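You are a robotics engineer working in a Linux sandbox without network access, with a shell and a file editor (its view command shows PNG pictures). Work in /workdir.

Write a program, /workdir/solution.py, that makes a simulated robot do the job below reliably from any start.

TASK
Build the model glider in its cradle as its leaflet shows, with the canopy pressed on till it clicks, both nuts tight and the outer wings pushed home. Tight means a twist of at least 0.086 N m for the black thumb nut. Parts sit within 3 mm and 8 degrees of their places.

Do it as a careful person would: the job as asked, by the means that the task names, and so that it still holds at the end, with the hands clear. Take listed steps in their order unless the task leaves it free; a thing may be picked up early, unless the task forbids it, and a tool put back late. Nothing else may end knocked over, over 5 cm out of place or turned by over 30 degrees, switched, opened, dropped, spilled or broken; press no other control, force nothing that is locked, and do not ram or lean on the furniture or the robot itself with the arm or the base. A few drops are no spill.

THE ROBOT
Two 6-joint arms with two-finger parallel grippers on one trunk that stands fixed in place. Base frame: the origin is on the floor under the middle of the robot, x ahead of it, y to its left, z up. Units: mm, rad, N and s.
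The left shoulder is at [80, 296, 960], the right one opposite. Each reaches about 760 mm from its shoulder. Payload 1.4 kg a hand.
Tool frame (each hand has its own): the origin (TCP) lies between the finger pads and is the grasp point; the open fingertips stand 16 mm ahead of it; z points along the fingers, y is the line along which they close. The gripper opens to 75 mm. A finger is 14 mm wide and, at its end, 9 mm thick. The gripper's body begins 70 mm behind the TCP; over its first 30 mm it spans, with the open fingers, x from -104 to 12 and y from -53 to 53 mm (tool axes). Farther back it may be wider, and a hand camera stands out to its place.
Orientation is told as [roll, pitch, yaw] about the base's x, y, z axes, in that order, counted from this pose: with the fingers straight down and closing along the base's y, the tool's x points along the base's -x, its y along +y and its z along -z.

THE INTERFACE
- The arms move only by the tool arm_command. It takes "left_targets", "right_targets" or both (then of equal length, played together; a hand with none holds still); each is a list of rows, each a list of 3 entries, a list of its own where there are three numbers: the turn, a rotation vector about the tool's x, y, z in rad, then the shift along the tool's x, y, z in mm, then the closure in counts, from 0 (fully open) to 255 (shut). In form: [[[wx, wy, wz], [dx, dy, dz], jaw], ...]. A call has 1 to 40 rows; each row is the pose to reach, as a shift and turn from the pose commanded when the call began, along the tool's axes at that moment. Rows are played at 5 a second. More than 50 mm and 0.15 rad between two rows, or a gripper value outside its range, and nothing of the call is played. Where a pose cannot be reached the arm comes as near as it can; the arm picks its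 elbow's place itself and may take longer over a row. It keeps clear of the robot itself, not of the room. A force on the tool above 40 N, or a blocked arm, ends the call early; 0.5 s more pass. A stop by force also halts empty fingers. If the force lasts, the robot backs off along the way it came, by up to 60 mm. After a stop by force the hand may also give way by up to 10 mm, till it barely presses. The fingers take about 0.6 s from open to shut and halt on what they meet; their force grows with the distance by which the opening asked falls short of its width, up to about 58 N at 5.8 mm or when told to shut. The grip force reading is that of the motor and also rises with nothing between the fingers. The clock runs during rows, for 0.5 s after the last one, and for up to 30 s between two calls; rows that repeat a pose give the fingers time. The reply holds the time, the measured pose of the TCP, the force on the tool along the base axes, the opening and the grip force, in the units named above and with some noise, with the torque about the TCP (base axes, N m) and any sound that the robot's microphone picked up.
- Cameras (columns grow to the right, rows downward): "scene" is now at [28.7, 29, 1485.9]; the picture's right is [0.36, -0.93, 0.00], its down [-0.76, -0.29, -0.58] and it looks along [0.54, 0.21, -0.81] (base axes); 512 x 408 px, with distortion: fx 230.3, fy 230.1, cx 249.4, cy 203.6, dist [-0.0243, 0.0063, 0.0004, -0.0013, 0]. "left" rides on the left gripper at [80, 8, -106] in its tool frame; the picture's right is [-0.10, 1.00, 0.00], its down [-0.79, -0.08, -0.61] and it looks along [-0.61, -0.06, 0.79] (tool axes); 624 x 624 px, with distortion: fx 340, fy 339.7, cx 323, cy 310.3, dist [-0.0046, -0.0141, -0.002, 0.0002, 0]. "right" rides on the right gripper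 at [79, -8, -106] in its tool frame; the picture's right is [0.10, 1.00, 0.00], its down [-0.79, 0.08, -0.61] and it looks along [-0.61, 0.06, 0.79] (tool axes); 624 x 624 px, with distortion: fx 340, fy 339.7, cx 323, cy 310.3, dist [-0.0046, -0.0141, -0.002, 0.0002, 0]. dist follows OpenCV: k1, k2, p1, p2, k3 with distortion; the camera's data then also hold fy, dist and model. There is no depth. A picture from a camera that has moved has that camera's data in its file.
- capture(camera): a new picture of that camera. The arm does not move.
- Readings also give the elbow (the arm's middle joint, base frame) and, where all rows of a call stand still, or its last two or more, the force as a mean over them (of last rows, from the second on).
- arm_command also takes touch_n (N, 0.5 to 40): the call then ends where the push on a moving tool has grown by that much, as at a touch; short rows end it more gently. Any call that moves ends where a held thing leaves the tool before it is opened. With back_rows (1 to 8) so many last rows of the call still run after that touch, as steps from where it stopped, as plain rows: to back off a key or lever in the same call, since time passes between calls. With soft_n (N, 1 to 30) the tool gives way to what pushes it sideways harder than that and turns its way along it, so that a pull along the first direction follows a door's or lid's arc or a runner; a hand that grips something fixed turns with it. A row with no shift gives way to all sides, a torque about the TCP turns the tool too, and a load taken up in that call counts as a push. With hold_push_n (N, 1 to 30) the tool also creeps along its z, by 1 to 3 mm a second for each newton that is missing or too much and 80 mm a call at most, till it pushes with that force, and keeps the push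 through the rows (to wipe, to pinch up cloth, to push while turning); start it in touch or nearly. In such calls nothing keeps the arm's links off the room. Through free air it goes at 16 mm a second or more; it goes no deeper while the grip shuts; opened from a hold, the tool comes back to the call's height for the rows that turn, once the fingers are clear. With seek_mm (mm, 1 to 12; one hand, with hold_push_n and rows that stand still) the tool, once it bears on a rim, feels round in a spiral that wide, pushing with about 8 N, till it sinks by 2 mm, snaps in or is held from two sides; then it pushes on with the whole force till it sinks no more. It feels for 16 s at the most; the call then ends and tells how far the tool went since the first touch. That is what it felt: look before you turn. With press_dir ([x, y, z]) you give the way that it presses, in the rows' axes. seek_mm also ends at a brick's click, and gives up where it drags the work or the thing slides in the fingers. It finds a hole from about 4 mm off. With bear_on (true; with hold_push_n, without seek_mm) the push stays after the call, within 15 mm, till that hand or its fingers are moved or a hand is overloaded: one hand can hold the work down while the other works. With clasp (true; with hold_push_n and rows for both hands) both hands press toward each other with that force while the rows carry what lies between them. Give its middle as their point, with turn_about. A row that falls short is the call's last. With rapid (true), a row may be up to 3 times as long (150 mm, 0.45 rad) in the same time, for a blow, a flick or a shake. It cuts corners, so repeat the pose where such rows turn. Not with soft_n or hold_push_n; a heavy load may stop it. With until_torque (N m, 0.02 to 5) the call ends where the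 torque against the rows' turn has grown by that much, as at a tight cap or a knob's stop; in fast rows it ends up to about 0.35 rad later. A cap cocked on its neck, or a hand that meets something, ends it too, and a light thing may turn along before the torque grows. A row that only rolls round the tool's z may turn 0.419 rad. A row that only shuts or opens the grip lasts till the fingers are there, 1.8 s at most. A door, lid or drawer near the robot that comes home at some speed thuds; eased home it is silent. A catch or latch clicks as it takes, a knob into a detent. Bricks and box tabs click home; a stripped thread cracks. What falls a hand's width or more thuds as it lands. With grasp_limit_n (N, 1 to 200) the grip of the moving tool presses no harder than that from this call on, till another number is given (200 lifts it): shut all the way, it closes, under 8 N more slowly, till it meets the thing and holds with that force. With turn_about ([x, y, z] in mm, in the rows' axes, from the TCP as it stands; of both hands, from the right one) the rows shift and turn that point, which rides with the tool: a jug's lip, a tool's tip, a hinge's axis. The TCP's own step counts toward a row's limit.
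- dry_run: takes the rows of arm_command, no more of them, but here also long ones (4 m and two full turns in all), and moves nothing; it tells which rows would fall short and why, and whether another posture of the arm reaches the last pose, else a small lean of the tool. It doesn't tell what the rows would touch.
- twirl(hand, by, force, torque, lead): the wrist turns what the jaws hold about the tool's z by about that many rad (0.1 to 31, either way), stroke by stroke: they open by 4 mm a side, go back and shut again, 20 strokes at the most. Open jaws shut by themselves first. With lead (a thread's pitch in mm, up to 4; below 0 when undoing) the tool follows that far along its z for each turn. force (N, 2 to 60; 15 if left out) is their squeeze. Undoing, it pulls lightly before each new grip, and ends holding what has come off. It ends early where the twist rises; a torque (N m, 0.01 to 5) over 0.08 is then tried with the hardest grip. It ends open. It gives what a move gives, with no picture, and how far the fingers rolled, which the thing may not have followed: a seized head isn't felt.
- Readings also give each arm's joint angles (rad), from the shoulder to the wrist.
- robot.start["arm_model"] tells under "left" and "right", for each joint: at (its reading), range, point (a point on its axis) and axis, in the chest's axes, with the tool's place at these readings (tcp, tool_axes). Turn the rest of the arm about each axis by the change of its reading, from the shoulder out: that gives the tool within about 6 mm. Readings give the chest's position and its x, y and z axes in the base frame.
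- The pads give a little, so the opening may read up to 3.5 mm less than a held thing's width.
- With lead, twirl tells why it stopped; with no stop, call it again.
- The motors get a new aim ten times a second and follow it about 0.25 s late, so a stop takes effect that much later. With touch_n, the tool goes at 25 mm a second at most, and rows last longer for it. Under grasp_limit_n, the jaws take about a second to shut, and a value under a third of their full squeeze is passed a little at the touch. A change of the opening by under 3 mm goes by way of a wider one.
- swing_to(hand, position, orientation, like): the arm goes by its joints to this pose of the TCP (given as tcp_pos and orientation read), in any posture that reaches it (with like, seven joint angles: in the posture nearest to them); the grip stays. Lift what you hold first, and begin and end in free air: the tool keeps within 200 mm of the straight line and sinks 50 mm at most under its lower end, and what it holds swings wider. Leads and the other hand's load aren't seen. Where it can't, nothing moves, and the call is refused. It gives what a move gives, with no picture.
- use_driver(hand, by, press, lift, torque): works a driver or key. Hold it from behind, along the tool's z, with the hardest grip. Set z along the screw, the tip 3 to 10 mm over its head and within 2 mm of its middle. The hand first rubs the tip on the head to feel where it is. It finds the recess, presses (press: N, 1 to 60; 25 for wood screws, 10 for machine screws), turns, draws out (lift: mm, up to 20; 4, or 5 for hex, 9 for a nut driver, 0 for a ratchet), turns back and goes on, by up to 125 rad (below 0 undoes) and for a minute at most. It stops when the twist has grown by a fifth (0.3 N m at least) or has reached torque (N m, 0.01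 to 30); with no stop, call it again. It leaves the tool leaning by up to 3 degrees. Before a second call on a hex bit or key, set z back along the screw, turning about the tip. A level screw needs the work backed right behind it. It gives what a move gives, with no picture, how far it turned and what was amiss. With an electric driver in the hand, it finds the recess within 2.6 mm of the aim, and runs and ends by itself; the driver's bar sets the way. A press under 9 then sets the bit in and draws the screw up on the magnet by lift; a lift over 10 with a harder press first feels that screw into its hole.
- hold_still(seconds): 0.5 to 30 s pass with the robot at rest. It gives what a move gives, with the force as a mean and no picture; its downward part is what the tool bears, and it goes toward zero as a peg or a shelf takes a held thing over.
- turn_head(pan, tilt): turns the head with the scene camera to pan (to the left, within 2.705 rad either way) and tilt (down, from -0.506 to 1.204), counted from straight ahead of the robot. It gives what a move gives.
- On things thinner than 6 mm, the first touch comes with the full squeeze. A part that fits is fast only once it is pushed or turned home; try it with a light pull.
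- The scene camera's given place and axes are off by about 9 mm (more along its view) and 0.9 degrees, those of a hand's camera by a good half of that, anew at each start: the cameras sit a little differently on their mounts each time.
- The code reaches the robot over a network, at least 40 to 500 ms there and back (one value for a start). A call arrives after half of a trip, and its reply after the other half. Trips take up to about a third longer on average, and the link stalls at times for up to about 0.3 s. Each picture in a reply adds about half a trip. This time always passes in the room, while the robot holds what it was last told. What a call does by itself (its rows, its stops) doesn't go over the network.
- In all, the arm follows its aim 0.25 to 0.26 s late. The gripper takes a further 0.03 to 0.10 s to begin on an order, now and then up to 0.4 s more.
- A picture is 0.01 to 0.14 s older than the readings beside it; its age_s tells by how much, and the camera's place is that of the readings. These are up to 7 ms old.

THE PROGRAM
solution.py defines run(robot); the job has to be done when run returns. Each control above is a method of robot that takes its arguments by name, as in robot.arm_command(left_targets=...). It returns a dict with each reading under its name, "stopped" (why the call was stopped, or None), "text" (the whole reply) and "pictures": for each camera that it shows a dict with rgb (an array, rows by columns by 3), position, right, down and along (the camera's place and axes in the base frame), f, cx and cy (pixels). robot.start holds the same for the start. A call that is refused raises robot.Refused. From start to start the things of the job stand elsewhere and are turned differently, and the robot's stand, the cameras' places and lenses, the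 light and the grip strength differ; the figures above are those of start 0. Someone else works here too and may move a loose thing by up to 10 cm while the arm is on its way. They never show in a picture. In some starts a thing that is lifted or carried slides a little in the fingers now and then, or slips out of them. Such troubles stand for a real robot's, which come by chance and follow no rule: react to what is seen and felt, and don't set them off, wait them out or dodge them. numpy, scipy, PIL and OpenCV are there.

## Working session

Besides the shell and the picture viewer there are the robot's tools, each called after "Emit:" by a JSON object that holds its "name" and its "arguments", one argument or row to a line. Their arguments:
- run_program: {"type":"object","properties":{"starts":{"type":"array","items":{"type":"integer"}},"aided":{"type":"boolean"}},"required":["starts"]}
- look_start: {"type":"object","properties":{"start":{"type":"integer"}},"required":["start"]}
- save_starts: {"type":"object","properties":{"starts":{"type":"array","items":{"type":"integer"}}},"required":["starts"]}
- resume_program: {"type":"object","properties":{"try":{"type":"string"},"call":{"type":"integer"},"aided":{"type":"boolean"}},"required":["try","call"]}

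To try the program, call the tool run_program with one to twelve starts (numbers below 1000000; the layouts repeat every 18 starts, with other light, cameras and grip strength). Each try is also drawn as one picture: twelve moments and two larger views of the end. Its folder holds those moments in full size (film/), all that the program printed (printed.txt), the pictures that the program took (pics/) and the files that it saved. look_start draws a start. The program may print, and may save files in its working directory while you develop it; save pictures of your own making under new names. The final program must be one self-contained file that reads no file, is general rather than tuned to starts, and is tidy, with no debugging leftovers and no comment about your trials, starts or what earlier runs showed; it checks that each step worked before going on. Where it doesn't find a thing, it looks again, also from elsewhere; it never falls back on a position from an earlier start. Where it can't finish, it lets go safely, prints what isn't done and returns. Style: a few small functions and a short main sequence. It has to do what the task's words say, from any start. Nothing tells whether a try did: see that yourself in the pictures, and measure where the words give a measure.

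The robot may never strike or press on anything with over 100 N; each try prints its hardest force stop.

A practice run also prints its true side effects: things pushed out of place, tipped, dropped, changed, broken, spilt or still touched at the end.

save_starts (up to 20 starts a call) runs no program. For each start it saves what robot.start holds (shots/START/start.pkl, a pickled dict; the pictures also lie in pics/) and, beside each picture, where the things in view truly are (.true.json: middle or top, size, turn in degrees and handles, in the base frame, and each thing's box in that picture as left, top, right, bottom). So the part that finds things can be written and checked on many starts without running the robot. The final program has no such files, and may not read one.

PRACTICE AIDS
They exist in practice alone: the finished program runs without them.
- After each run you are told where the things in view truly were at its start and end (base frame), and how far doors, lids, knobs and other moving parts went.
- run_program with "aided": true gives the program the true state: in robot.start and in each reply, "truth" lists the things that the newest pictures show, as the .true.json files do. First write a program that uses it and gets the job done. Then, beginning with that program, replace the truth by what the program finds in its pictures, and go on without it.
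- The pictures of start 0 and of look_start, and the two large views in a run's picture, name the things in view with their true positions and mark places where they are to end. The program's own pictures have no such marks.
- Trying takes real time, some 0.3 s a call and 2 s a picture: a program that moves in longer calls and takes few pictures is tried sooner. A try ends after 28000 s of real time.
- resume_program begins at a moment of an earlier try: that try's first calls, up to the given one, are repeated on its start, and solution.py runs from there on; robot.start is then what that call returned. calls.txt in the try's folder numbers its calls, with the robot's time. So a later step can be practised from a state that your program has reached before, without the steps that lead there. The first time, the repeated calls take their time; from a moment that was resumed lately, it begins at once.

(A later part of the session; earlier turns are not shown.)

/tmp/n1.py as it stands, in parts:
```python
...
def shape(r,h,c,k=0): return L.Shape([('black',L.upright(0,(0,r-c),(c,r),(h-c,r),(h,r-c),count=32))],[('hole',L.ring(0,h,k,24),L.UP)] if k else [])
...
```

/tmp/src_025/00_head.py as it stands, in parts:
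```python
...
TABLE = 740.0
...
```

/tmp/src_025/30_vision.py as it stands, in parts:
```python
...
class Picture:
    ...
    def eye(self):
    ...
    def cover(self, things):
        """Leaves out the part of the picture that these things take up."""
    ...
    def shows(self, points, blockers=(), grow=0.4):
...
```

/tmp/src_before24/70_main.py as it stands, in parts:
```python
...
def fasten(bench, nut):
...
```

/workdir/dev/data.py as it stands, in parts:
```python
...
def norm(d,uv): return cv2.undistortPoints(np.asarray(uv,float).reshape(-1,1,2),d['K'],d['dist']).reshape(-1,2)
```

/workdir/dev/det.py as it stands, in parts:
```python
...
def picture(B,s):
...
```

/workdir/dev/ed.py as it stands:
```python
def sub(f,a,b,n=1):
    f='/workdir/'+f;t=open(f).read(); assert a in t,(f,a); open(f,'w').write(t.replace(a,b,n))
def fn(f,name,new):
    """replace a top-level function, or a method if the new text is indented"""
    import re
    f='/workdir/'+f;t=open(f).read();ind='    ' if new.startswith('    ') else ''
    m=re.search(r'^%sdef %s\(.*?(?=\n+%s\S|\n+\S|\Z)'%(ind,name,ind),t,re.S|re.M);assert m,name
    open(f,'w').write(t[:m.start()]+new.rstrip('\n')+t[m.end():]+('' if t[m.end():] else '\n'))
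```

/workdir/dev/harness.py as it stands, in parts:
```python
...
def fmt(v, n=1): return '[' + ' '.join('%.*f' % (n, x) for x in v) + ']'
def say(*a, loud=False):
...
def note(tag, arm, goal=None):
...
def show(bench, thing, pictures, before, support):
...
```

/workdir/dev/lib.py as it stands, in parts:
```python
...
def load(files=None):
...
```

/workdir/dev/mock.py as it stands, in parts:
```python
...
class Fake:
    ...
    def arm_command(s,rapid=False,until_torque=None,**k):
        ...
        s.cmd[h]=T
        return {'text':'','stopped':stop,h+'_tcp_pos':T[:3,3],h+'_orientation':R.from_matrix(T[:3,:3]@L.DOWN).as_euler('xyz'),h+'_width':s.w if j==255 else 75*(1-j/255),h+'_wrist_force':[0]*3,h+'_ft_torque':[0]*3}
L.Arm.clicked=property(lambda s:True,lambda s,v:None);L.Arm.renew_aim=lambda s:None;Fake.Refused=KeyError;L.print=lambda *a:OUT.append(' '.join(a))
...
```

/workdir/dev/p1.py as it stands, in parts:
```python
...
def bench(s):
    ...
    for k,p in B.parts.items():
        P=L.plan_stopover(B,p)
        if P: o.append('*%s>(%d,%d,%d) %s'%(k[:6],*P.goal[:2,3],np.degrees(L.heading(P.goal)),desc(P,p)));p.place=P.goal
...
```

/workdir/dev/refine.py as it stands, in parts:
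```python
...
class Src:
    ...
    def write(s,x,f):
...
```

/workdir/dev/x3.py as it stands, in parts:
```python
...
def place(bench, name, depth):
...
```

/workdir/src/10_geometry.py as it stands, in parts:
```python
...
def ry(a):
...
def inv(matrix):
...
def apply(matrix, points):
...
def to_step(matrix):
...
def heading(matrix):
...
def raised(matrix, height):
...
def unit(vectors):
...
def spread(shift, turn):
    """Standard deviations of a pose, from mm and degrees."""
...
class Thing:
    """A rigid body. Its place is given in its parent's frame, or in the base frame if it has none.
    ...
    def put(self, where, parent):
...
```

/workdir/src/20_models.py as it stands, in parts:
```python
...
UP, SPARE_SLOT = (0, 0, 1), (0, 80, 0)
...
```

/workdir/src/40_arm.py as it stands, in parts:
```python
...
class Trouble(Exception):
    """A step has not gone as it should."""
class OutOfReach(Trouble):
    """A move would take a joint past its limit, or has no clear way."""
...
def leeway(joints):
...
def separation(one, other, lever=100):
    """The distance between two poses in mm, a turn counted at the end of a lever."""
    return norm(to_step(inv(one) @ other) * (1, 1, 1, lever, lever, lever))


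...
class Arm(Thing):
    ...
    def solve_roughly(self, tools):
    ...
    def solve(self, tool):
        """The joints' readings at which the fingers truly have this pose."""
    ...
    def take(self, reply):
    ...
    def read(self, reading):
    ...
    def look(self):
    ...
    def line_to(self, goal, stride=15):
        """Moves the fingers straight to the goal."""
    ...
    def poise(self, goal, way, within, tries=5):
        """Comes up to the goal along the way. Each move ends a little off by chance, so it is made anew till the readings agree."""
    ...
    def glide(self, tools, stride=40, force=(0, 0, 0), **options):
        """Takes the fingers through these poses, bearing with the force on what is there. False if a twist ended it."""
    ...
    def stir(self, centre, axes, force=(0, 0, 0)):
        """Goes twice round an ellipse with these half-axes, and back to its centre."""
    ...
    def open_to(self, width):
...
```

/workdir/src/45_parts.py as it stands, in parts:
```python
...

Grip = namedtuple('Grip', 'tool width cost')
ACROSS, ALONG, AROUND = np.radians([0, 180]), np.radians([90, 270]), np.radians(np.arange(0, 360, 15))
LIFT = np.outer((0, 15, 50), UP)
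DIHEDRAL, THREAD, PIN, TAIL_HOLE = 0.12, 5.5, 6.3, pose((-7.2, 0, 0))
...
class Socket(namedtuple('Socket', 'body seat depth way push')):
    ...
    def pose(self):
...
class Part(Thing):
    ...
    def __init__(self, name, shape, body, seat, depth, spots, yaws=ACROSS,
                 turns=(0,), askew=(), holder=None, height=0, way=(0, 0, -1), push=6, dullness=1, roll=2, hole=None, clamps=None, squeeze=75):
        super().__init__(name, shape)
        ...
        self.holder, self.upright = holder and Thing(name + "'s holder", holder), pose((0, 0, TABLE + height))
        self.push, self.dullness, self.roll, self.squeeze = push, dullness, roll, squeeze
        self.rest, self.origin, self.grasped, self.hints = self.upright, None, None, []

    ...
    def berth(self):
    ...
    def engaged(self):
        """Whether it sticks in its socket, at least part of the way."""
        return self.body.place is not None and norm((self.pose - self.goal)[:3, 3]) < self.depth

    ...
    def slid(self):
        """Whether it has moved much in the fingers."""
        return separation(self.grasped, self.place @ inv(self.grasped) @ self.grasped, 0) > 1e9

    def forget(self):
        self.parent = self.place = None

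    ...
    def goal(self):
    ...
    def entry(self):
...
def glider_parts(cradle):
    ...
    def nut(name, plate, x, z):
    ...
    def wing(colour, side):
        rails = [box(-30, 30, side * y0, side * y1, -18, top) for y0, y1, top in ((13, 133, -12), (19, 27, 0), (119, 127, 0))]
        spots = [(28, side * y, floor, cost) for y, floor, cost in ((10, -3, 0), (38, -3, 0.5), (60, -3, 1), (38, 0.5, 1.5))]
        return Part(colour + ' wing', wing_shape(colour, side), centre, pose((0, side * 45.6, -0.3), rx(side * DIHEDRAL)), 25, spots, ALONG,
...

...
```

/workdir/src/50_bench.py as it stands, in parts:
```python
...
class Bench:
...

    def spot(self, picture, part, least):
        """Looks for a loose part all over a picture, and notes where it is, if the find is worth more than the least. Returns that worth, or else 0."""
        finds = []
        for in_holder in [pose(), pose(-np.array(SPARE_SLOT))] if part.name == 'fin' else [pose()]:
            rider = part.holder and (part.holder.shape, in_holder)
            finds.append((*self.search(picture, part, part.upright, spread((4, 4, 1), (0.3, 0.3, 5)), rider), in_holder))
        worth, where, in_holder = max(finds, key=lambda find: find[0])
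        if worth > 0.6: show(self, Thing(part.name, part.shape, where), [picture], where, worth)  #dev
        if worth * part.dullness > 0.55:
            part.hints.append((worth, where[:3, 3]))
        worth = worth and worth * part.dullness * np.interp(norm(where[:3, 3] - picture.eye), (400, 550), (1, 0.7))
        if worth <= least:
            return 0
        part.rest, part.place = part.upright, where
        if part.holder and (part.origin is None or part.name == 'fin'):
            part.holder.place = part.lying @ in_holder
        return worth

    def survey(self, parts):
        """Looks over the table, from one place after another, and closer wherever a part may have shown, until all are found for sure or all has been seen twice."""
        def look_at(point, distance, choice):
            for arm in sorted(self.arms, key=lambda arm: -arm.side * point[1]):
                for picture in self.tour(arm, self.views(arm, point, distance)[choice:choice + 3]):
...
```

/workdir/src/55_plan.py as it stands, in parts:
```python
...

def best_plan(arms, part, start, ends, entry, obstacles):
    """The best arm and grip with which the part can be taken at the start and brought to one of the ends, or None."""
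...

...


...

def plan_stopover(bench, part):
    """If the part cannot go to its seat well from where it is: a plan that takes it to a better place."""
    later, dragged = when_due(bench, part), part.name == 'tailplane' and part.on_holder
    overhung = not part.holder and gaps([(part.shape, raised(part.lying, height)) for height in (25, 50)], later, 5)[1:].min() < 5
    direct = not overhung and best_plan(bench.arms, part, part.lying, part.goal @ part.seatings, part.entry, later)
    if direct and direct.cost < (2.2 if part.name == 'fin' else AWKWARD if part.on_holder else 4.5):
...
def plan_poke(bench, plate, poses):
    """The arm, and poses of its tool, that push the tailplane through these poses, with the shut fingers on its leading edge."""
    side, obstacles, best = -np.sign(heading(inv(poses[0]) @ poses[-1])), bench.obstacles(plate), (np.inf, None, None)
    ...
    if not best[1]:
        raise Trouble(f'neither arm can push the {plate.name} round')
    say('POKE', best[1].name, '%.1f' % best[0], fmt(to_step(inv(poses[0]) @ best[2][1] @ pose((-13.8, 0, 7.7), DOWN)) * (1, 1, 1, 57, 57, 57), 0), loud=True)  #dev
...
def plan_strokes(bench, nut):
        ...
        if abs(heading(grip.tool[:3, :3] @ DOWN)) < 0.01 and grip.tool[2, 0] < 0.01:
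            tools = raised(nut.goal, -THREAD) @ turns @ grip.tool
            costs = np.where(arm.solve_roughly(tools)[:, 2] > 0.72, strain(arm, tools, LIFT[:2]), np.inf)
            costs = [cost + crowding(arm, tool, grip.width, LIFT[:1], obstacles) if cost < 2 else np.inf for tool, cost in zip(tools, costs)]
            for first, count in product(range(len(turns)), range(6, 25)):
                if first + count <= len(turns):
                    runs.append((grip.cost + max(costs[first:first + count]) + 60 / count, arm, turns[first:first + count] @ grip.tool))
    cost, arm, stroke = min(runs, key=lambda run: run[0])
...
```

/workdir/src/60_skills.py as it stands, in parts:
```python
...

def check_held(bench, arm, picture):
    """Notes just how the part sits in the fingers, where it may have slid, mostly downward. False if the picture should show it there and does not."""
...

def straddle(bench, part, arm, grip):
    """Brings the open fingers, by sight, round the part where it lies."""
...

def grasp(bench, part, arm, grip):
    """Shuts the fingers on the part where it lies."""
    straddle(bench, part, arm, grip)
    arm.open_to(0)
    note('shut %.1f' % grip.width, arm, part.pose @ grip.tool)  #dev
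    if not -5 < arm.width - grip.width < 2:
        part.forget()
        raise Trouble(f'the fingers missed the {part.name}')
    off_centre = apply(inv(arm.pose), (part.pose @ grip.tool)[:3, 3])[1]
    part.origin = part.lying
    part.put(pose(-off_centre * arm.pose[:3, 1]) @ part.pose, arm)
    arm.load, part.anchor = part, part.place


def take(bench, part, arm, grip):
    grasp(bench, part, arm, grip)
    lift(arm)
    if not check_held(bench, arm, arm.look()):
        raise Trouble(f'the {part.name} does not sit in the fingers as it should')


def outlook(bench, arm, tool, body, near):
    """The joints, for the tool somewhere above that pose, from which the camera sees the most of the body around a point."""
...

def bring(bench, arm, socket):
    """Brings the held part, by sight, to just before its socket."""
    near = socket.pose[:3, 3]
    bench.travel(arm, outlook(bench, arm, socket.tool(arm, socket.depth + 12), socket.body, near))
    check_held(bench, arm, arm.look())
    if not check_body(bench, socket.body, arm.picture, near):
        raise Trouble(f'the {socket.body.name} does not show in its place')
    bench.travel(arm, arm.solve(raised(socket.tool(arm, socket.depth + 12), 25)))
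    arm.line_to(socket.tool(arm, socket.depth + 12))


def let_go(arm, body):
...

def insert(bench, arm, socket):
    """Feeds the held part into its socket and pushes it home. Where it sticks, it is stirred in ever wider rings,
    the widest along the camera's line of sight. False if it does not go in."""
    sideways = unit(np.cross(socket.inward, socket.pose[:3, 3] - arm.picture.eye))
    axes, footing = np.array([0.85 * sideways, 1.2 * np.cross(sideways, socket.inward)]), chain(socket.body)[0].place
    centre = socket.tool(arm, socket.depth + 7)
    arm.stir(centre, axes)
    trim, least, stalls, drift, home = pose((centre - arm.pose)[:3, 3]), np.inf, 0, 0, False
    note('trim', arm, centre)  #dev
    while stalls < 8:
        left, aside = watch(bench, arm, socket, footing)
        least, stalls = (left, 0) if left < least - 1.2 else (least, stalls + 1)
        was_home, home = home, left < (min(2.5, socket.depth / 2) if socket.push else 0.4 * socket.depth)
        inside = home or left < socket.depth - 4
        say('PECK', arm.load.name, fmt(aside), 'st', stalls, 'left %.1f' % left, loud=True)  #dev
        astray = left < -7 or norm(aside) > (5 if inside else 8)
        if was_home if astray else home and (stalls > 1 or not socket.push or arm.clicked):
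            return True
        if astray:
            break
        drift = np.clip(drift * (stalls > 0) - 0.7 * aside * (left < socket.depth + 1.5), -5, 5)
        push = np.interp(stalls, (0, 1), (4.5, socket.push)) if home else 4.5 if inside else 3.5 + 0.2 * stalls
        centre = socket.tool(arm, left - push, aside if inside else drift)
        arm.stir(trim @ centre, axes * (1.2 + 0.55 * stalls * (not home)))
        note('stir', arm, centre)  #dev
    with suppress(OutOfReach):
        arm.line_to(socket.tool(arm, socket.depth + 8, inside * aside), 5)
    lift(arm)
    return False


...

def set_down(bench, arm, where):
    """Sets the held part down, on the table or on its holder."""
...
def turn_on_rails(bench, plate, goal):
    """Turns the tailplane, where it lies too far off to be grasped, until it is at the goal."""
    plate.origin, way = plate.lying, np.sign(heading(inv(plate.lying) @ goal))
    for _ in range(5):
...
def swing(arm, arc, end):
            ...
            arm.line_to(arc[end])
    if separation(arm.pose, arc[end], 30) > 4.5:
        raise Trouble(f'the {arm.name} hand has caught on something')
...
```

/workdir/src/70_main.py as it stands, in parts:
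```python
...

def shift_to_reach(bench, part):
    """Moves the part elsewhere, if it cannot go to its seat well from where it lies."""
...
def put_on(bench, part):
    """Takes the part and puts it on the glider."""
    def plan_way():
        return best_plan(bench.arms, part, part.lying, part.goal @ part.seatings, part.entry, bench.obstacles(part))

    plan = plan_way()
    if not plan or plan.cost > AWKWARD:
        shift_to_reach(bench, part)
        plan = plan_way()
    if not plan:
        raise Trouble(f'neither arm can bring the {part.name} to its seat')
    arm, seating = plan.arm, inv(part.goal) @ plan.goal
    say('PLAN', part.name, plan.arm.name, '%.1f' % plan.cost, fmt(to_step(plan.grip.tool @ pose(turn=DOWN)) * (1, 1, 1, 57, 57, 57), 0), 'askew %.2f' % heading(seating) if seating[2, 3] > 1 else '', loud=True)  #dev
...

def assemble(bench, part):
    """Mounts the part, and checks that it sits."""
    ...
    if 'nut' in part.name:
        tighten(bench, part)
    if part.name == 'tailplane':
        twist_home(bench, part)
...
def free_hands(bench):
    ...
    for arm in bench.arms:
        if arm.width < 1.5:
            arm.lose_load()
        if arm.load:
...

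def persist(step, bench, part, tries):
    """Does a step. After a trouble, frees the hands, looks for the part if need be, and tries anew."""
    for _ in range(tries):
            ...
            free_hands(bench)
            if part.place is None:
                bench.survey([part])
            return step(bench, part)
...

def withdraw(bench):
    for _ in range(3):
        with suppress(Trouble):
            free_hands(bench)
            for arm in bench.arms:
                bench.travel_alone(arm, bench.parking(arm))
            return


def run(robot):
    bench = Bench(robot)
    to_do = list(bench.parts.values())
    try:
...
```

```bash
cd /workdir; cat > /tmp/e.py <<'E'
import sys; sys.path.insert(0,'dev')
from ed import *
A,P,B,N,S,M=['src/%s.py'%f for f in('40_arm','45_parts','50_bench','55_plan','60_skills','70_main')]
sub(P,"return self.body.place is not None and norm(","return norm(")
sub(P,"return separation(self.grasped, self.place @ inv(self.grasped) @ self.grasped, 0) > 1e9","return separation(inv(self.grasped), inv(self.place), 30) > 6")
# plans
sub(N,'''def best_plan(arms''','''def can_bring(bench, arm, where, way):
    """Whether the hand has the reach and the room to bring its load there, as it now sits in the fingers."""
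    grip = Grip(inv(arm.load.place), arm.width, 0)
    return strain(arm, where @ grip.tool, way) + hindrance(arm, arm.load, grip, where, way, bench.obstacles(arm)) < np.inf


def best_plan(arms''')
sub(N,'''def plan_stopover(bench, part):
    """If the part cannot go to its seat well from where it is: a plan that takes it to a better place."""''','''def plan_stopover(bench, part, in_the_way):
    """If the part is in the way, or cannot go to its seat well from where it is: a plan that takes it to a better place."""''')
sub(N,"direct = not overhung and best_plan","direct = not (overhung or in_the_way) and best_plan")
sub(N,'''    """The arm, and poses of its tool, that push the tailplane through these poses, with the shut fingers on its leading edge."""''','''    """The arm, and poses of its tool, that push the tailplane through these poses, with the shut fingers on its leading edge."""''')
sub(N,"raise Trouble(f'neither arm can push the {plate.name} round')","raise OutOfReach(f'neither arm can push the {plate.name} round')")
# skills
fn(S,'check_held','''def check_held(bench, arm, picture, steady=False):
    """Notes just how the part sits in the fingers, where it may have slid or swung. False if the picture should show it there and does not."""
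    part, closing = arm.load, arm.pose[:3, 1]
    level = unit(np.cross(closing, UP))
    pivot = pose(apply(arm.pose, (0, 0, 10)), np.c_[level, closing, np.cross(level, closing)])
    part.place, start = part.anchor, arm.pose @ part.anchor
    support, likely = refit(bench, part, picture, spread((1.1, 0.5, 1.1), (1.2, 1.5, 1)), 0.33, pivot), part.place
    swings = [0, 0.25, -0.25, 0.5, -0.5, 0.8, -0.8] if part.shape.radius > 40 and not support else [0]
    for swing in swings * (support < (0.33 if steady else 0.7)):
        part.put(pivot @ pose(turn=ry(swing)) @ inv(pivot) @ start, arm)
        better = refit(bench, part, picture, spread((2 + part.shape.radius / 30, 0.7, 4), (part.roll, 8, 2)), max(support + 0.18, 0.55), pivot)
        if better:
            support, likely, part.anchor = better, part.place, part.place
    part.place = likely
    hidden = picture.shows(apply(part.pose, part.shape.skin), bench.obstacles(part)).mean() < 0.15
    picture.cover([part])
    return support > 0 or hidden
''')
fn(S,'grasp','''def grasp(bench, part, arm, grip):
    """Shuts the fingers on the part where it lies."""
    straddle(bench, part, arm, grip)
    arm.open_to(grip.width - part.squeeze)
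    note('shut %.1f' % grip.width, arm, part.pose @ grip.tool)  #dev
    if not (arm.holds and -5 < arm.width - grip.width < 2):
        part.forget()
        raise Trouble(f'the fingers missed the {part.name}')
    if not part.engaged:
        part.origin = Berth(part.lying, part.rest)
    off_centre = apply(inv(arm.pose), (part.pose @ grip.tool)[:3, 3])[1]
    part.put(pose(-off_centre * arm.pose[:3, 1]) @ part.pose, arm)
    arm.load, part.anchor, part.grasped = part, part.place, part.place
''')
fn(S,'take','''def take(bench, part, arm, grip):
    grasp(bench, part, arm, grip)
    if part.engaged:
        arm.line_to(pose(part.entry[2]) @ arm.pose, 6)
    lift(arm)
    if not check_held(bench, arm, arm.look()):
        raise Trouble(f'the {part.name} does not sit in the fingers as it should')
''')
fn(S,'bring','''def bring(bench, arm, socket):
    """Brings the held part, by sight, to just before its socket."""
    part, near = arm.load, socket.pose[:3, 3]
    bench.travel(arm, outlook(bench, arm, socket.tool(arm, socket.depth + 12), socket.body, near))
    if not check_held(bench, arm, arm.look()) or part.slid and not can_bring(bench, arm, socket.pose, LIFT):
        raise Trouble(f'the {part.name} has slid in the fingers')
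    if not check_body(bench, socket.body, arm.picture, near):
        raise Trouble(f'the {socket.body.name} does not show in its place')
    bench.travel(arm, arm.solve(raised(socket.tool(arm, socket.depth + 12), 25)))
    arm.line_to(socket.tool(arm, socket.depth + 12))
''')
fn(S,'watch','''def watch(bench, arm, socket, footing, steady):
    """Looks at the held part and at its socket, whose base stands about at this footing.
    Returns how far the part has yet to go in, how it is off to the side, and whether it is as good as in line."""
    base = chain(socket.body)[0]
    base.place = footing
    seen = check_held(bench, arm, arm.look(), steady)
    refit(bench, base, arm.picture, spread(0.9, 0.05), 0.5, socket.pose)
    offset = (arm.load.pose - socket.pose)[:3, 3]
    left, aside = -offset @ socket.inward, offset - socket.inward * (offset @ socket.inward)
    return left, aside, seen and left > -7 and norm(aside) < (5 if steady else 8) and norm(to_step(inv(socket.pose) @ arm.load.pose)[3:]) < 0.3
''')
fn(S,'insert','''def insert(bench, arm, socket):
    """Feeds the held part into its socket and pushes it home. Where it sticks, it is stirred in ever wider rings,
    the widest along the camera's line of sight. False if it does not go in."""
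    sideways = unit(np.cross(socket.inward, socket.pose[:3, 3] - arm.picture.eye))
    axes, footing = np.array([0.85 * sideways, 1.2 * np.cross(sideways, socket.inward)]), chain(socket.body)[0].place
    centre = socket.tool(arm, socket.depth + 7)
    arm.stir(centre, axes)
    trim, least, stalls, drift, home, inside = pose((centre - arm.pose)[:3, 3]), np.inf, 0, 0, False, False
    note('trim', arm, centre)  #dev
    while stalls < 8:
        left, aside, in_line = watch(bench, arm, socket, footing, inside)
        least, stalls = (left, 0) if left < least - 1.2 else (least, stalls + 1)
        say('PECK', arm.load.name, fmt(aside), 'st', stalls, 'left %.1f' % left, '' if in_line else 'ASTRAY', loud=True)  #dev
        if not in_line:
            break
        home = left < (min(2.5 + 0.5 * stalls, 4.5, socket.depth / 2) if socket.push else 0.4 * socket.depth)
        inside = home or left < socket.depth - 4
        if home and (stalls > 1 or not socket.push or arm.clicked):
            break
        drift = np.clip(drift * (stalls > 0) - 0.7 * aside * (left < socket.depth + 1.5), -5, 5)
        push = np.interp(stalls, (0, 1), (4.5, socket.push)) if home else 4.5 if inside else 3.5 + 0.2 * stalls
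        centre = socket.tool(arm, left - push, aside if inside else drift)
        arm.stir(trim @ centre, axes * (1.2 + 0.55 * stalls * (not home)))
        note('stir', arm, centre)  #dev
    if not home:
        with suppress(OutOfReach):
            arm.line_to(pose((left - socket.depth - 8) * socket.inward * (left < socket.depth + 8)) @ arm.pose, 5)
        lift(arm)
    return home
''')
fn(S,'set_down','''def set_down(bench, arm, berth):
    """Sets the held part down, on the table or on its holder. If it has swung too far for that, the touch turns it back."""
    part = arm.load
    if part.name == 'fin':
        slot = min((pose(), pose(SPARE_SLOT)), key=lambda slot: separation(part.holder.pose @ slot, berth.pose))
        part.holder.anchor = part.holder.place
        put_in(bench, arm, Socket(part.holder, slot, part.depth, DOWNWARD, 0))
    else:
        as_held = not part.slid or can_bring(bench, arm, berth.pose, LIFT)
        tool = berth.pose @ inv(part.place if as_held else part.grasped)
        droop = np.subtract(*(apply(where, part.shape.corners)[:, 2].min() for where in (berth.pose, tool @ part.place)))
        bench.travel(arm, arm.solve(raised(tool, 35 + max(droop, 0))))
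        check_held(bench, arm, arm.look())
        part.place = part.place if as_held else part.grasped
        arm.poise(raised(berth.pose @ inv(part.place), 3), DOWNWARD, 0.8)
        arm.line_to(raised(berth.pose @ inv(part.place), -0.7))
    let_go(arm, None)
    part.rest = berth.rest
    check_loose(bench, arm, part, 2, 2)
''')
sub(S,"    plate.origin, way = plate.lying, np.sign(","    plate.origin, way = Berth(plate.lying, plate.rest), np.sign(")
sub(S,"separation(arm.pose, arc[end], 30) > 4.5","separation(arm.pose, arc[end], 30) > 6")
fn(S,'tighten','''def reach_for(bench, nut, arm, stroke):
    """Brings the open fingers round the nut on its stud. Returns how far it has yet to go down."""
    easiest = stroke[leeway(arm.solve_roughly(raised(nut.goal @ stroke, 40))).argmax()]
    bench.travel(arm, arm.solve(raised(nut.goal @ easiest, 35)))
    check_body(bench, nut.body, arm.look(), nut.goal[:3, 3])
    if not refit(bench, nut, arm.picture, spread((0.7, 0.7, 4), 1), 0.35):
        nut.forget()
        raise Trouble(f'the {nut.name} is not on its stud')
    arm.open_to(28)
    arm.poise(raised(nut.goal @ easiest, 2 - THREAD), DOWNWARD, 1, 2)
    return np.clip(nut.place[2, 3] - nut.seat[2, 3] + THREAD, 0, THREAD)


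def turn_nut(bench, nut, arm, arc, sink=0, **options):
    """Takes the nut at the arc's start and turns it toward the arc's end. Returns the turns, and False if a twist ended them."""
    swing(arm, arc, 0)
    arm.open_to(0)
    note('shut', arm, arc[0])  #dev
    if not 14 < arm.width < 19:
        raise Trouble(f'the fingers missed the {nut.name}')
    before = arm.pose
    ran_on = arm.glide(raised(arc[[*range(1, len(arc)), -1]], -sink), **options)
    turns = heading(before @ inv(arm.pose)) / (2 * np.pi)
    note('turned %.2f %d' % (turns, not ran_on), arm, arc[-1])  #dev
    arm.open_to(27)
    return turns, ran_on


def leave_nut(arm, arc):
    swing(arm, raised(arc, 1.5), leeway(arm.solve_roughly(raised(arc, 40))).argmax())
    let_go(arm, None)


def tighten(bench, nut):
    """Turns the nut down its stud, stroke by stroke, until it has thrice withstood a good twist."""
    arm, stroke = plan_strokes(bench, nut)
    slack, total, stops = reach_for(bench, nut, arm, stroke), 0, 0
    say('stroke', arm.name, len(stroke), fmt(to_step(stroke[0])), 'slack %.1f' % slack, loud=True)  #dev
    while stops < 3:
        if total > slack + 4.5:
            raise Trouble(f'the {nut.name} does not come tight')
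        arc = raised(nut.goal @ stroke, 0.5 * max(slack - total, 0) - THREAD)
        options = dict(stride=17, until_torque=0.25) if stops else dict(sink=2 * (slack - total > 3), until_torque=0.15)
        turns, ran_on = turn_nut(bench, nut, arm, arc, **options)
        total, stops = total + turns, 0 if ran_on else 1 if turns > 0.1 else stops + 1
    say('turned %.2f' % total, loud=True)  #dev
    leave_nut(arm, arc)
    nut.place = raised(nut.seat, -THREAD)
    check_heading(bench, bench.parts[nut.clamps], arm.look())


def ease(bench, nut):
    """Undoes the nut by about half a turn."""
    arm, stroke = plan_strokes(bench, nut)
    reach_for(bench, nut, arm, stroke)
    arc = raised(nut.goal @ stroke[::-1], -THREAD)
    for _ in range(1 + 20 // len(arc)):
        turn_nut(bench, nut, arm, arc, stride=17)
    leave_nut(arm, arc)


def set_straight(bench, plate):
    """Turns a plate that is loose on its stud and pin, by shutting the fingers square on it."""
    plan = best_plan(bench.arms, plate, plate.goal, plate.goal[None], LIFT, bench.obstacles(plate))
    if not plan:
        raise OutOfReach(f'neither arm can take hold of the {plate.name}')
    _, arm, grip, _ = plan
    bench.travel(arm, arm.solve(raised(plate.goal @ grip.tool, 45)))
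    check_body(bench, plate.body, arm.look(), plate.middle)
    arm.open_to(grip.width + ROOM)
    arm.poise(plate.goal @ grip.tool, DOWNWARD, 0.7, 4)
    arm.open_to(0)
    note('squared', arm, plate.goal @ grip.tool)  #dev
    let_go(arm, None)
    check_heading(bench, plate, arm.look())
''')
sub(N,"runs.append((grip.cost + max(costs[first:first + count]) + 60 / count, arm, turns[first:first + count] @ grip.tool))","runs.append((grip.cost + max(costs[first:first + count]) + 60 / count, arm, turns[first:first + count] @ tool))")
sub(N,"            tools = raised(nut.goal, -THREAD) @ turns @ grip.tool\n","            tool = raised(grip.tool, np.interp(-grip.tool[2, 0], (0.35, 0.7), (4.5, 2.7)))\n            tools = raised(nut.goal, -THREAD) @ turns @ tool\n")
sub(N,"costs = [cost + crowding(arm, tool, grip.width, LIFT[:1], obstacles) if cost < 2 else np.inf for tool, cost in zip(tools, costs)]","costs = [cost + crowding(arm, raised(at, -1.5), grip.width, LIFT[:1], obstacles) if cost < 2 else np.inf for at, cost in zip(tools, costs)]")
sub(P,"Grip = namedtuple('Grip', 'tool width cost')","Grip, Berth = namedtuple('Grip', 'tool width cost'), namedtuple('Berth', 'pose rest')")
# main
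fn(M,'shift_to_reach','''def shift_to_reach(bench, part, in_the_way=False):
    """Moves the part elsewhere, if it is in the way or cannot go to its seat well from where it lies. False if it stays."""
    plan = plan_stopover(bench, part, in_the_way)
    if plan: say('STOPOVER', part.name, plan.arm and plan.arm.name, '%.1f' % plan.cost, fmt(to_step(inv(part.pose) @ plan.goal if not plan.arm else plan.goal), 1), loud=True)  #dev
    if plan and not plan.arm:
        with suppress(OutOfReach):
            turn_on_rails(bench, part, plan.goal)
    elif plan and part.name == 'fin' and separation(plan.goal, part.pose) < 60:
        nudge(bench, part, plan.arm, plan.grip, plan.goal)
    elif plan:
        take(bench, part, plan.arm, plan.grip)
        set_down(bench, plan.arm, Berth(plan.goal, pose((0, 0, TABLE)) if part.holder and part.name != 'fin' else part.upright))
    return plan is not None


def find_way(bench, part):
    """A plan that takes the part to its seat. If need be, the part or a neighbour of it is moved first."""
    def plan_way():
        return best_plan(bench.arms, part, part.lying, part.goal @ part.seatings, part.entry, bench.obstacles(part))

    plan = plan_way()
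    if (not plan or plan.cost > AWKWARD) and shift_to_reach(bench, part):
        plan = plan_way()
    if plan:
        return plan
    neighbours = [other for other in bench.parts.values() if other is not part and other.parent is None and other.place is not None and not other.holder]
    for other in sorted(neighbours, key=lambda other: min(norm(other.middle - where[:3, 3]) for where in (part.pose, part.goal)))[:2]:
        if shift_to_reach(bench, other, in_the_way=True):
            break
    raise Trouble(f'neither arm can bring the {part.name} to its seat')
''')
sub(M,'''    def plan_way():
        return best_plan(bench.arms, part, part.lying, part.goal @ part.seatings, part.entry, bench.obstacles(part))

    plan = plan_way()
    if not plan or plan.cost > AWKWARD:
        shift_to_reach(bench, part)
        plan = plan_way()
    if not plan:
        raise Trouble(f'neither arm can bring the {part.name} to its seat')
''','''    plan = find_way(bench, part)
''')
sub(M,'''def assemble(bench, part):''','''def fasten(bench, nut):
    """Tightens the nut. If that clamps the wing centre askew, eases the nut, sets the centre straight and tightens anew."""
    plate = bench.parts[nut.clamps]
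    tighten(bench, nut)
    for _ in range(2):
        if plate.name == 'wing centre' and abs(heading(plate.place)) > 0.014:
            ease(bench, nut)
            set_straight(bench, plate)
            tighten(bench, nut)


def assemble(bench, part):''')
sub(M,"        tighten(bench, part)\n    if part.name == 'tailplane'","        fasten(bench, part)\n    if part.name == 'tailplane'")
sub(M,"        if arm.width < 1.5:\n","        if not arm.holds:\n")
sub(M,'''            if part.place is None:
                bench.survey([part])''','''            lost = [other for other in bench.parts.values() if other.place is None]
            if lost:
                bench.survey(lost)''')
sub(M,"looks for the part if need be","looks for what is lost")
E
python3 /tmp/e.py; grep -n "berth" src/*.py | cut -c1-140
```

```text
src/10_geometry.py:135:    berth = 0  # how much farther than from other things the hands keep from it
src/45_parts.py:75:    def berth(self):
src/50_bench.py:13:            between, far = inv(thing.pose) @ where, most + thing.berth
src/50_bench.py:16:                found[k] = min(found[k], gap - thing.berth)
src/60_skills.py:254:def set_down(bench, arm, berth):
src/60_skills.py:258:        slot = min((pose(), pose(SPARE_SLOT)), key=lambda slot: separation(part.holder.pose @ slot, berth.pose))
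src/60_skills.py:262:        as_held = not part.slid or can_bring(bench, arm, berth.pose, LIFT)
src/60_skills.py:263:        tool = berth.pose @ inv(part.place if as_held else part.grasped)
src/60_skills.py:264:        droop = np.subtract(*(apply(where, part.shape.corners)[:, 2].min() for where in (berth.pose, tool @ part.place)
src/60_skills.py:268:        arm.poise(raised(berth.pose @ inv(part.place), 3), DOWNWARD, 0.8)
src/60_skills.py:269:        arm.line_to(raised(berth.pose @ inv(part.place), -0.7))
src/60_skills.py:271:    part.rest = berth.rest
```

```bash
cd /workdir; cat > /tmp/e.py <<'E'
import sys,re; sys.path.insert(0,'dev')
from ed import *
A,P,B,N,S,M=['src/%s.py'%f for f in('40_arm','45_parts','50_bench','55_plan','60_skills','70_main')]
for f in(P,S,M):
    t=open(f).read().replace('Berth','Site')
    if f==S: t=t.replace('berth','site')
    open(f,'w').write(t)
sub(M,'''            lost = [other for other in bench.parts.values() if other.place is None]
            if lost:
                bench.survey(lost)''','''            if part.place is None:
                find_again(bench, part)''')
sub(M,"looks for what is lost","looks for the part if need be")
sub(M,'''def persist(''','''def find_again(bench, part):
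    """Looks for a lost part: at its seat, if it has been in hand, and then all over the table."""
    if part.grasped is not None:
        part.put(part.goal, part.body)
        with suppress(Trouble):
            check_seat(bench, part)
    if part.place is None:
        bench.survey([part])


def persist(''')
sub(M,'''            ease(bench, nut)
            set_straight(bench, plate)
''','''            ease(bench, nut)
            with suppress(OutOfReach):
                set_straight(bench, plate)
''')
sub(M,"            lift(arm)\n            set_down","            draw_out(arm)\n            set_down")
fn(M,'withdraw','''def withdraw(bench):
    """Parks the arms. A part that will not go back to where it was is laid on the table."""
    for _ in range(4):
        with suppress(Trouble):
            free_hands(bench)
            for arm in bench.arms:
                bench.travel_alone(arm, bench.parking(arm))
            return
        for part in (arm.load for arm in bench.arms if arm.load):
            for spot in free_spots(bench, part)[:1]:
                part.origin = Site(*2 * [pose(spot) @ part.standing(part.pose[:3, :3])])
''')
sub(P,'''    def forget(self):''','''    def standing(self, turn):
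        """Its pose, turned so, with its middle over the origin and its lowest point level with it."""
        corners = self.shape.corners @ turn.T
        return pose(-np.r_[(turn @ self.shape.middle)[:2], corners[:, 2].min()], turn)

    def forget(self):''')
sub(P,"norm((self.pose - self.goal)[:3, 3]) < self.depth","norm((self.pose - self.goal)[:3, 3]) < self.depth + 4")
sub(P,"(38, 0.5, 1.5)","(38, 1, 1.5), (10, 1, 1.5), (60, 1, 2)")
sub(S,"turn_nut(bench, nut,","turn_nut(nut,",9)
sub(S,'''    grasp(bench, part, arm, grip)
    if part.engaged:
        arm.line_to(pose(part.entry[2]) @ arm.pose, 6)
    lift(arm)
''','''    grasp(bench, part, arm, grip)
    draw_out(arm)
''')
sub(S,'''def straddle(''','''def draw_out(arm):
    """Lifts the held part. If it sticks in a level socket, it is drawn out of that first."""
    if arm.load.engaged and not arm.load.way[2]:
        arm.line_to(pose(arm.load.entry[2]) @ arm.pose, 6)
    lift(arm)


def straddle(''')
sub(S,'''        with suppress(OutOfReach):
            arm.line_to(pose((left - socket.depth - 8) * socket.inward * (left < socket.depth + 8)) @ arm.pose, 5)
        lift(arm)
''','''        draw_out(arm)
''')
sub(S,"    if part.name == 'fin':\n        slot","    if part.name == 'fin' and site.rest is part.upright:\n        slot")
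fn(B,'spot','''    def spot(self, picture, part, least):
        """Looks for a loose part all over a picture, and notes where it is, if the find is worth more than the least. Returns that worth, or else 0."""
        def find(rest, slant, in_holder=None):
            sigma, rider = spread((4, 4, 1 + slant), (0.3 + slant, 0.3 + slant, 5)), part.holder and in_holder is not None and (part.holder.shape, in_holder)
            worth, where = self.search(picture, part, rest, sigma, rider)
            return worth * (1 - slant / 50), where, where if slant else rest, in_holder

        finds = [find(part.upright, 0, pose(-np.array(slot))) for slot in [(0, 0, 0), SPARE_SLOT][:1 + (part.name == 'fin')]]
        if part.grasped is not None:
            finds += [find(pose((0, 0, TABLE + slant)) @ part.standing(turn), slant) for turn, slant in product(part.falls, (0, 7))]
        worth, where, rest, in_holder = max(finds, key=lambda found: found[0])
        if worth > 0.6: show(self, Thing(part.name, part.shape, where), [picture], where, worth)  #dev
        if worth * part.dullness > 0.55:
            part.hints.append((worth, where[:3, 3]))
        worth = worth and worth * part.dullness * np.interp(norm(where[:3, 3] - picture.eye), (400, 550), (1, 0.7))
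        if worth <= least:
            return 0
        part.rest, part.place = rest, where
        if part.on_holder and (part.origin is None or part.name == 'fin'):
            part.holder.place = part.lying @ in_holder
        return worth
''')
sub(P,"clamps=None, squeeze=75):","clamps=None, squeeze=75, falls=(np.eye(3),)):")
sub(P,"self.roll, self.squeeze = push, dullness, roll, squeeze","self.roll, self.squeeze, self.falls = push, dullness, roll, squeeze, falls")
sub('dev/p1.py',"L.plan_stopover(B,p)","L.plan_stopover(B,p,False)")
sub('dev/mock.py',"s.w if j==255 else","s.w if 75*(1-j/255)<s.w-1.5 else")
E
python3 /tmp/e.py; export OMP_NUM_THREADS=1; (python3 dev/mock.py "range(0,18,2)" > /tmp/o1 2>&1 &  python3 dev/mock.py "range(1,18,2)" > /tmp/o2 2>&1; wait); cat /tmp/o1 /tmp/o2 | cut -c1-330
```

```text
0 37s 355 calls STOPOVER pod left 1.1 [474.0 351.3 740.0 0.0 0.0 1.6] | STOPOVER fin left 1.4 [610.8 271.0 760.0 0.0 0.0 0.3] | STOPOVER tailplane None 0.0 [0.0 0.0 0.0 0.0 0.0 1.0] | WRENCH left -2.0 [-4 6 18 -20 -36 -54] [0.00 0.00 0.00 0.00 0.00 0.84] | WRENCH right -3.1 [-4 7 17 -22 -41 -53] [0.00 0.00 0.00 0.00 0.00 0.12] |
2 21s 334 calls STOPOVER fin left 1.6 [594.0 73.4 760.0 0.0 0.0 0.1] | POKE right 2.5 [-12 -52 3 33 -31 88] | PRESS right [-14 -1 24 3 -40 10] | st right24 | st right11
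4 29s 358 calls STOPOVER tail nut left 3.0 [444.0 275.0 740.0 -0.0 -0.0 -2.9] | STOPOVER pod right 2.5 [420.3 175.0 740.0 0.0 0.0 0.0] | STOPOVER fin left 1.2 [557.2 171.0 760.0 0.0 0.0 0.1] | POKE right 1.6 [-14 -44 3 12 -39 33] | PRESS left [-14 0 24 0 -35 0] | st left24 | st left18
6 38s 340 calls STOPOVER pod left 2.7 [401.4 252.4 740.0 0.0 0.0 0.8] | STOPOVER tailplane None 0.0 [-8.2 -5.7 0.0 0.0 0.0 0.6] | WRENCH left -2.9 [-3 5 18 -17 -32 -55] [-8.19 -5.74 0.00 0.00 0.00 0.61] | STOPOVER canopy left 3.2 [404.0 375.0 740.0 0.0 0.0 1.6] | POKE left 1.6 [-14 44 3 -6 -33 -19] | PRESS left [-13 0 24 0 -30 0
8 22s 347 calls STOPOVER tail nut left 2.5 [414.0 275.0 740.0 0.0 0.0 -0.3] | STOPOVER tailplane None 0.0 [0.0 0.0 0.0 0.0 0.0 -0.4] | WRENCH right -3.2 [-3 -4 19 12 -23 56] [0.00 0.00 0.00 0.00 0.00 -0.38] | POKE right 1.7 [-14 -44 3 21 -45 46] | PRESS left [-13 5 23 -16 -43 -38] | st left24 | st left8
10 19s 329 calls STOPOVER canopy left 2.3 [424.0 475.0 740.0 0.0 0.0 -1.6] | STOPOVER pod left 1.1 [341.4 477.6 740.0 0.0 0.0 -0.8] | POKE left 1.7 [-14 44 3 -10 -33 -33] | PRESS left [-13 0 24 0 -30 0] | st left24 | st left23
12 15s 363 calls STOPOVER canopy left 2.6 [454.0 275.0 740.0 0.0 0.0 0.0] | STOPOVER pod left 1.1 [434.0 191.3 740.0 0.0 0.0 1.6] | STOPOVER fin left 1.7 [623.2 49.7 760.0 0.0 0.0 0.0] | POKE right 2.5 [-12 -52 3 33 -31 88] | PRESS right [-14 -1 24 3 -40 10] | st right24 | st right11
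14 19s 298 calls STOPOVER tail nut left 2.5 [414.0 195.0 740.0 -0.0 -0.0 -2.4] | st right24 | st right24
16 20s 299 calls STOPOVER tail nut left 2.5 [414.0 265.0 740.0 0.0 0.0 2.1] | st right24 | st right21
1 35s 375 calls STOPOVER battery left 0.9 [434.0 285.0 740.0 0.0 0.0 3.1] | STOPOVER canopy left 2.2 [414.0 365.0 740.0 0.0 0.0 1.6] | STOPOVER pod left 1.0 [474.0 201.3 740.0 0.0 0.0 1.6] | STOPOVER fin left 1.4 [613.2 231.0 760.0 0.0 0.0 0.1] | POKE right 2.6 [-12 -52 3 39 -37 87] | PRESS left [-14 0 24 0 -40 0] | st left24 | 
3 21s 340 calls STOPOVER fin left 1.3 [530.4 176.9 760.0 0.0 0.0 0.5] | POKE right 2.5 [-12 -52 3 39 -37 87] | PRESS left [-13 5 23 -16 -43 -38] | st left24 | st left8
5 26s 331 calls STOPOVER canopy left 2.6 [504.0 425.0 740.0 0.0 0.0 1.6] | STOPOVER fin left 1.1 [565.0 236.3 760.0 0.0 0.0 -0.0] | POKE left 2.4 [-12 52 3 -27 -26 -90] | PRESS left [-13 0 24 0 -30 0] | st left24 | st left21
7 23s 356 calls STOPOVER pod left 1.5 [391.4 397.6 740.0 0.0 0.0 -0.8] | STOPOVER fin left 1.2 [526.0 191.0 760.0 0.0 0.0 0.5] | POKE right 1.7 [-14 -44 3 21 -45 46] | PRESS left [-13 5 23 -16 -43 -38] | st left24 | st left8
9 24s 326 calls STOPOVER fin left 1.3 [570.6 133.5 760.0 0.0 0.0 -0.1] | POKE right 1.6 [-14 -44 3 12 -39 33] | PRESS right [-14 -1 24 3 -40 10] | st right24 | st right17
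11 23s 342 calls STOPOVER pod left 1.0 [440.3 105.0 740.0 0.0 0.0 0.0] | STOPOVER fin left 1.3 [561.4 135.3 760.0 0.0 0.0 0.2] | POKE right 1.6 [-14 -44 3 12 -39 33] | PRESS right [-14 -1 24 3 -40 10] | st right24 | st right17
13 19s 351 calls STOPOVER pod left 1.5 [420.3 305.0 740.0 0.0 0.0 0.0] | STOPOVER fin left 1.4 [586.6 131.2 760.0 0.0 0.0 0.1] | STOPOVER tailplane None 0.0 [0.0 0.0 0.0 0.0 0.0 -0.4] | WRENCH right -3.2 [-3 -5 18 15 -27 55] [0.00 0.00 0.00 0.00 0.00 -0.38] | POKE right 1.6 [-14 -44 3 12 -39 33] | PRESS right [-14 -1 24 3 -40 10
15 26s 312 calls STOPOVER canopy left 2.1 [454.0 285.0 740.0 0.0 0.0 1.6] | STOPOVER tail nut right 5.0 [294.0 265.0 740.0 -0.0 -0.0 -2.4] | st right24 | st right21
17 18s 322 calls STOPOVER tailplane None 0.0 [0.0 0.0 0.0 0.0 0.0 -0.4] | WRENCH right -3.2 [-2 -3 19 10 -18 56] [0.00 0.00 0.00 0.00 0.00 -0.38] | POKE right 2.5 [-12 -52 3 33 -31 88] | PRESS right [-14 -1 24 3 -40 10] | st right24 | st right11
```

```bash
cd /workdir; for s in 91 92 93 95 96 106; do dev/sum.sh 027_$s | sed 's/PLAN /\n/g' | grep "^pod" | cut -c1-420; done; cat dev/pk.py | head -20
```

```text
pod left 1.5 [-5 0 59 0 -20 0] | 852 pecks 18.7 14.9 11.7 9.4 6.7 2.4 -1.4 -1.4 -1.3 | 874 seat q0.75  | 874 
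pod left 1.7 [-9 0 58 0 -45 0] | 774 pecks 16.8 12.8 12.9 13.2 13.2 13.0 7.0 13.6 12.2 13.2 12.8 13.1 12.6 12.3 8.3 0.5 -1.0 -1.4 -0.7 | 823 seat q0.88 [0.0 -0.3 -1.7 -0.4 0.1 1.0] | 823 
pod left 1.3 [-6 0 59 0 -30 0] | 922 pecks 18.9 14.7 13.8 13.6 13.8 13.6 13.7 13.8 13.8 13.6 18.3 15.8 13.9 14.2 13.3 14.2 9.2 3.8 1.6 17.7 14.9 13.5 14.1 15.1 14.5 15.1 14.8 14.3 14.9 14.8 | 999 TROUBLE pod the pod does not go in | 1015 
pod left 1.4 [-8 0 58 0 -40 0] | 1036 pecks 19.3 15.0 13.6 13.6 13.6 13.6 13.5 12.3 6.6 1.0 -0.4 -0.4 -0.4 | 1066 seat q0.71 [-0.6 -0.9 -1.7 -1.5 0.9 -1.3] | 1066 
pod left 1.1 [-5 0 59 0 -20 0] | 742 pecks 20.4 17.3 14.8 10.8 6.5 2.1 -0.7 -2.1 -2.0 -2.0 | 766 seat q0.95 [0.3 -0.1 -1.9 -0.4 0.1 0.2] | 766 
pod left 1.0 [-5 0 59 0 -20 0] | 794 pecks 21.4 17.0 14.1 12.2 9.5 5.6 1.4 -1.5 -0.9 -1.5 | 818 seat q0.89 [0.1 -0.2 -1.1 -0.5 0.2 1.1] | 818 
pod left 1.1 [-5 0 59 0 -20 0] | 707 pecks 17.1 14.9 13.2 10.9 8.4 6.1 3.2 -1.2 -0.9 -1.1 | 731 seat q0.91 [-0.6 0.0 -1.1 -0.1 1.1 -1.0] | 731 
"""pk.py RUN_START FROM TO name [full]: true offsets (from where the part is at call TO) at the ends of pecks"""
import sys,pickle,re,numpy as np
run='/workdir/runs/'+sys.argv[1].replace('_','_start');a,b=map(int,sys.argv[2:4]);name=sys.argv[4];full=len(sys.argv)>5
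NUT=name;name='nut' if 'nut' in name else name
D=pickle.load(open(run+'/log.pkl','rb'));T={e['n']:e['rep'].get('truth') for e in D['log']}
def find(n,name,near=None):
    c=[t for t in T.get(n) or [] if name in t['name'] and ('holder' in name or 'holder' not in t['name'])]
    if not c: return None
    if len(c)>1: c.sort(key=lambda t:-t['centre'][0]*(1 if NUT=='tail nut' else -1)+1000*(t['centre'][2]<790) if near is None else np.linalg.norm(np.array(t['centre'])-near))
    return c[0]
ref=next(find(n,name) for n in range(b,0,-1) if find(n,name));print('ref',ref['centre'],ref['yaw'],ref['tilt'])
def tr(n):
    t=find(n,name,ref['centre'])
    return '' if not t else 'T(%+d %+d %+d y%+d t%d)'%(*(np.array(t['centre'])-ref['centre']),(t['yaw']-ref['yaw']+180)%360-180,t['tilt'])
lines=[l.rstrip() for l in open(run+'/notes.txt') if l.split()[0].isdigit() and a<=int(l.split()[0])<=b]
last=None;poise=None
for l in lines:
    n=int(l.split()[0])
    if full:
        l=re.sub(r' (T|dj) \[[^]]*\]','',l)
```

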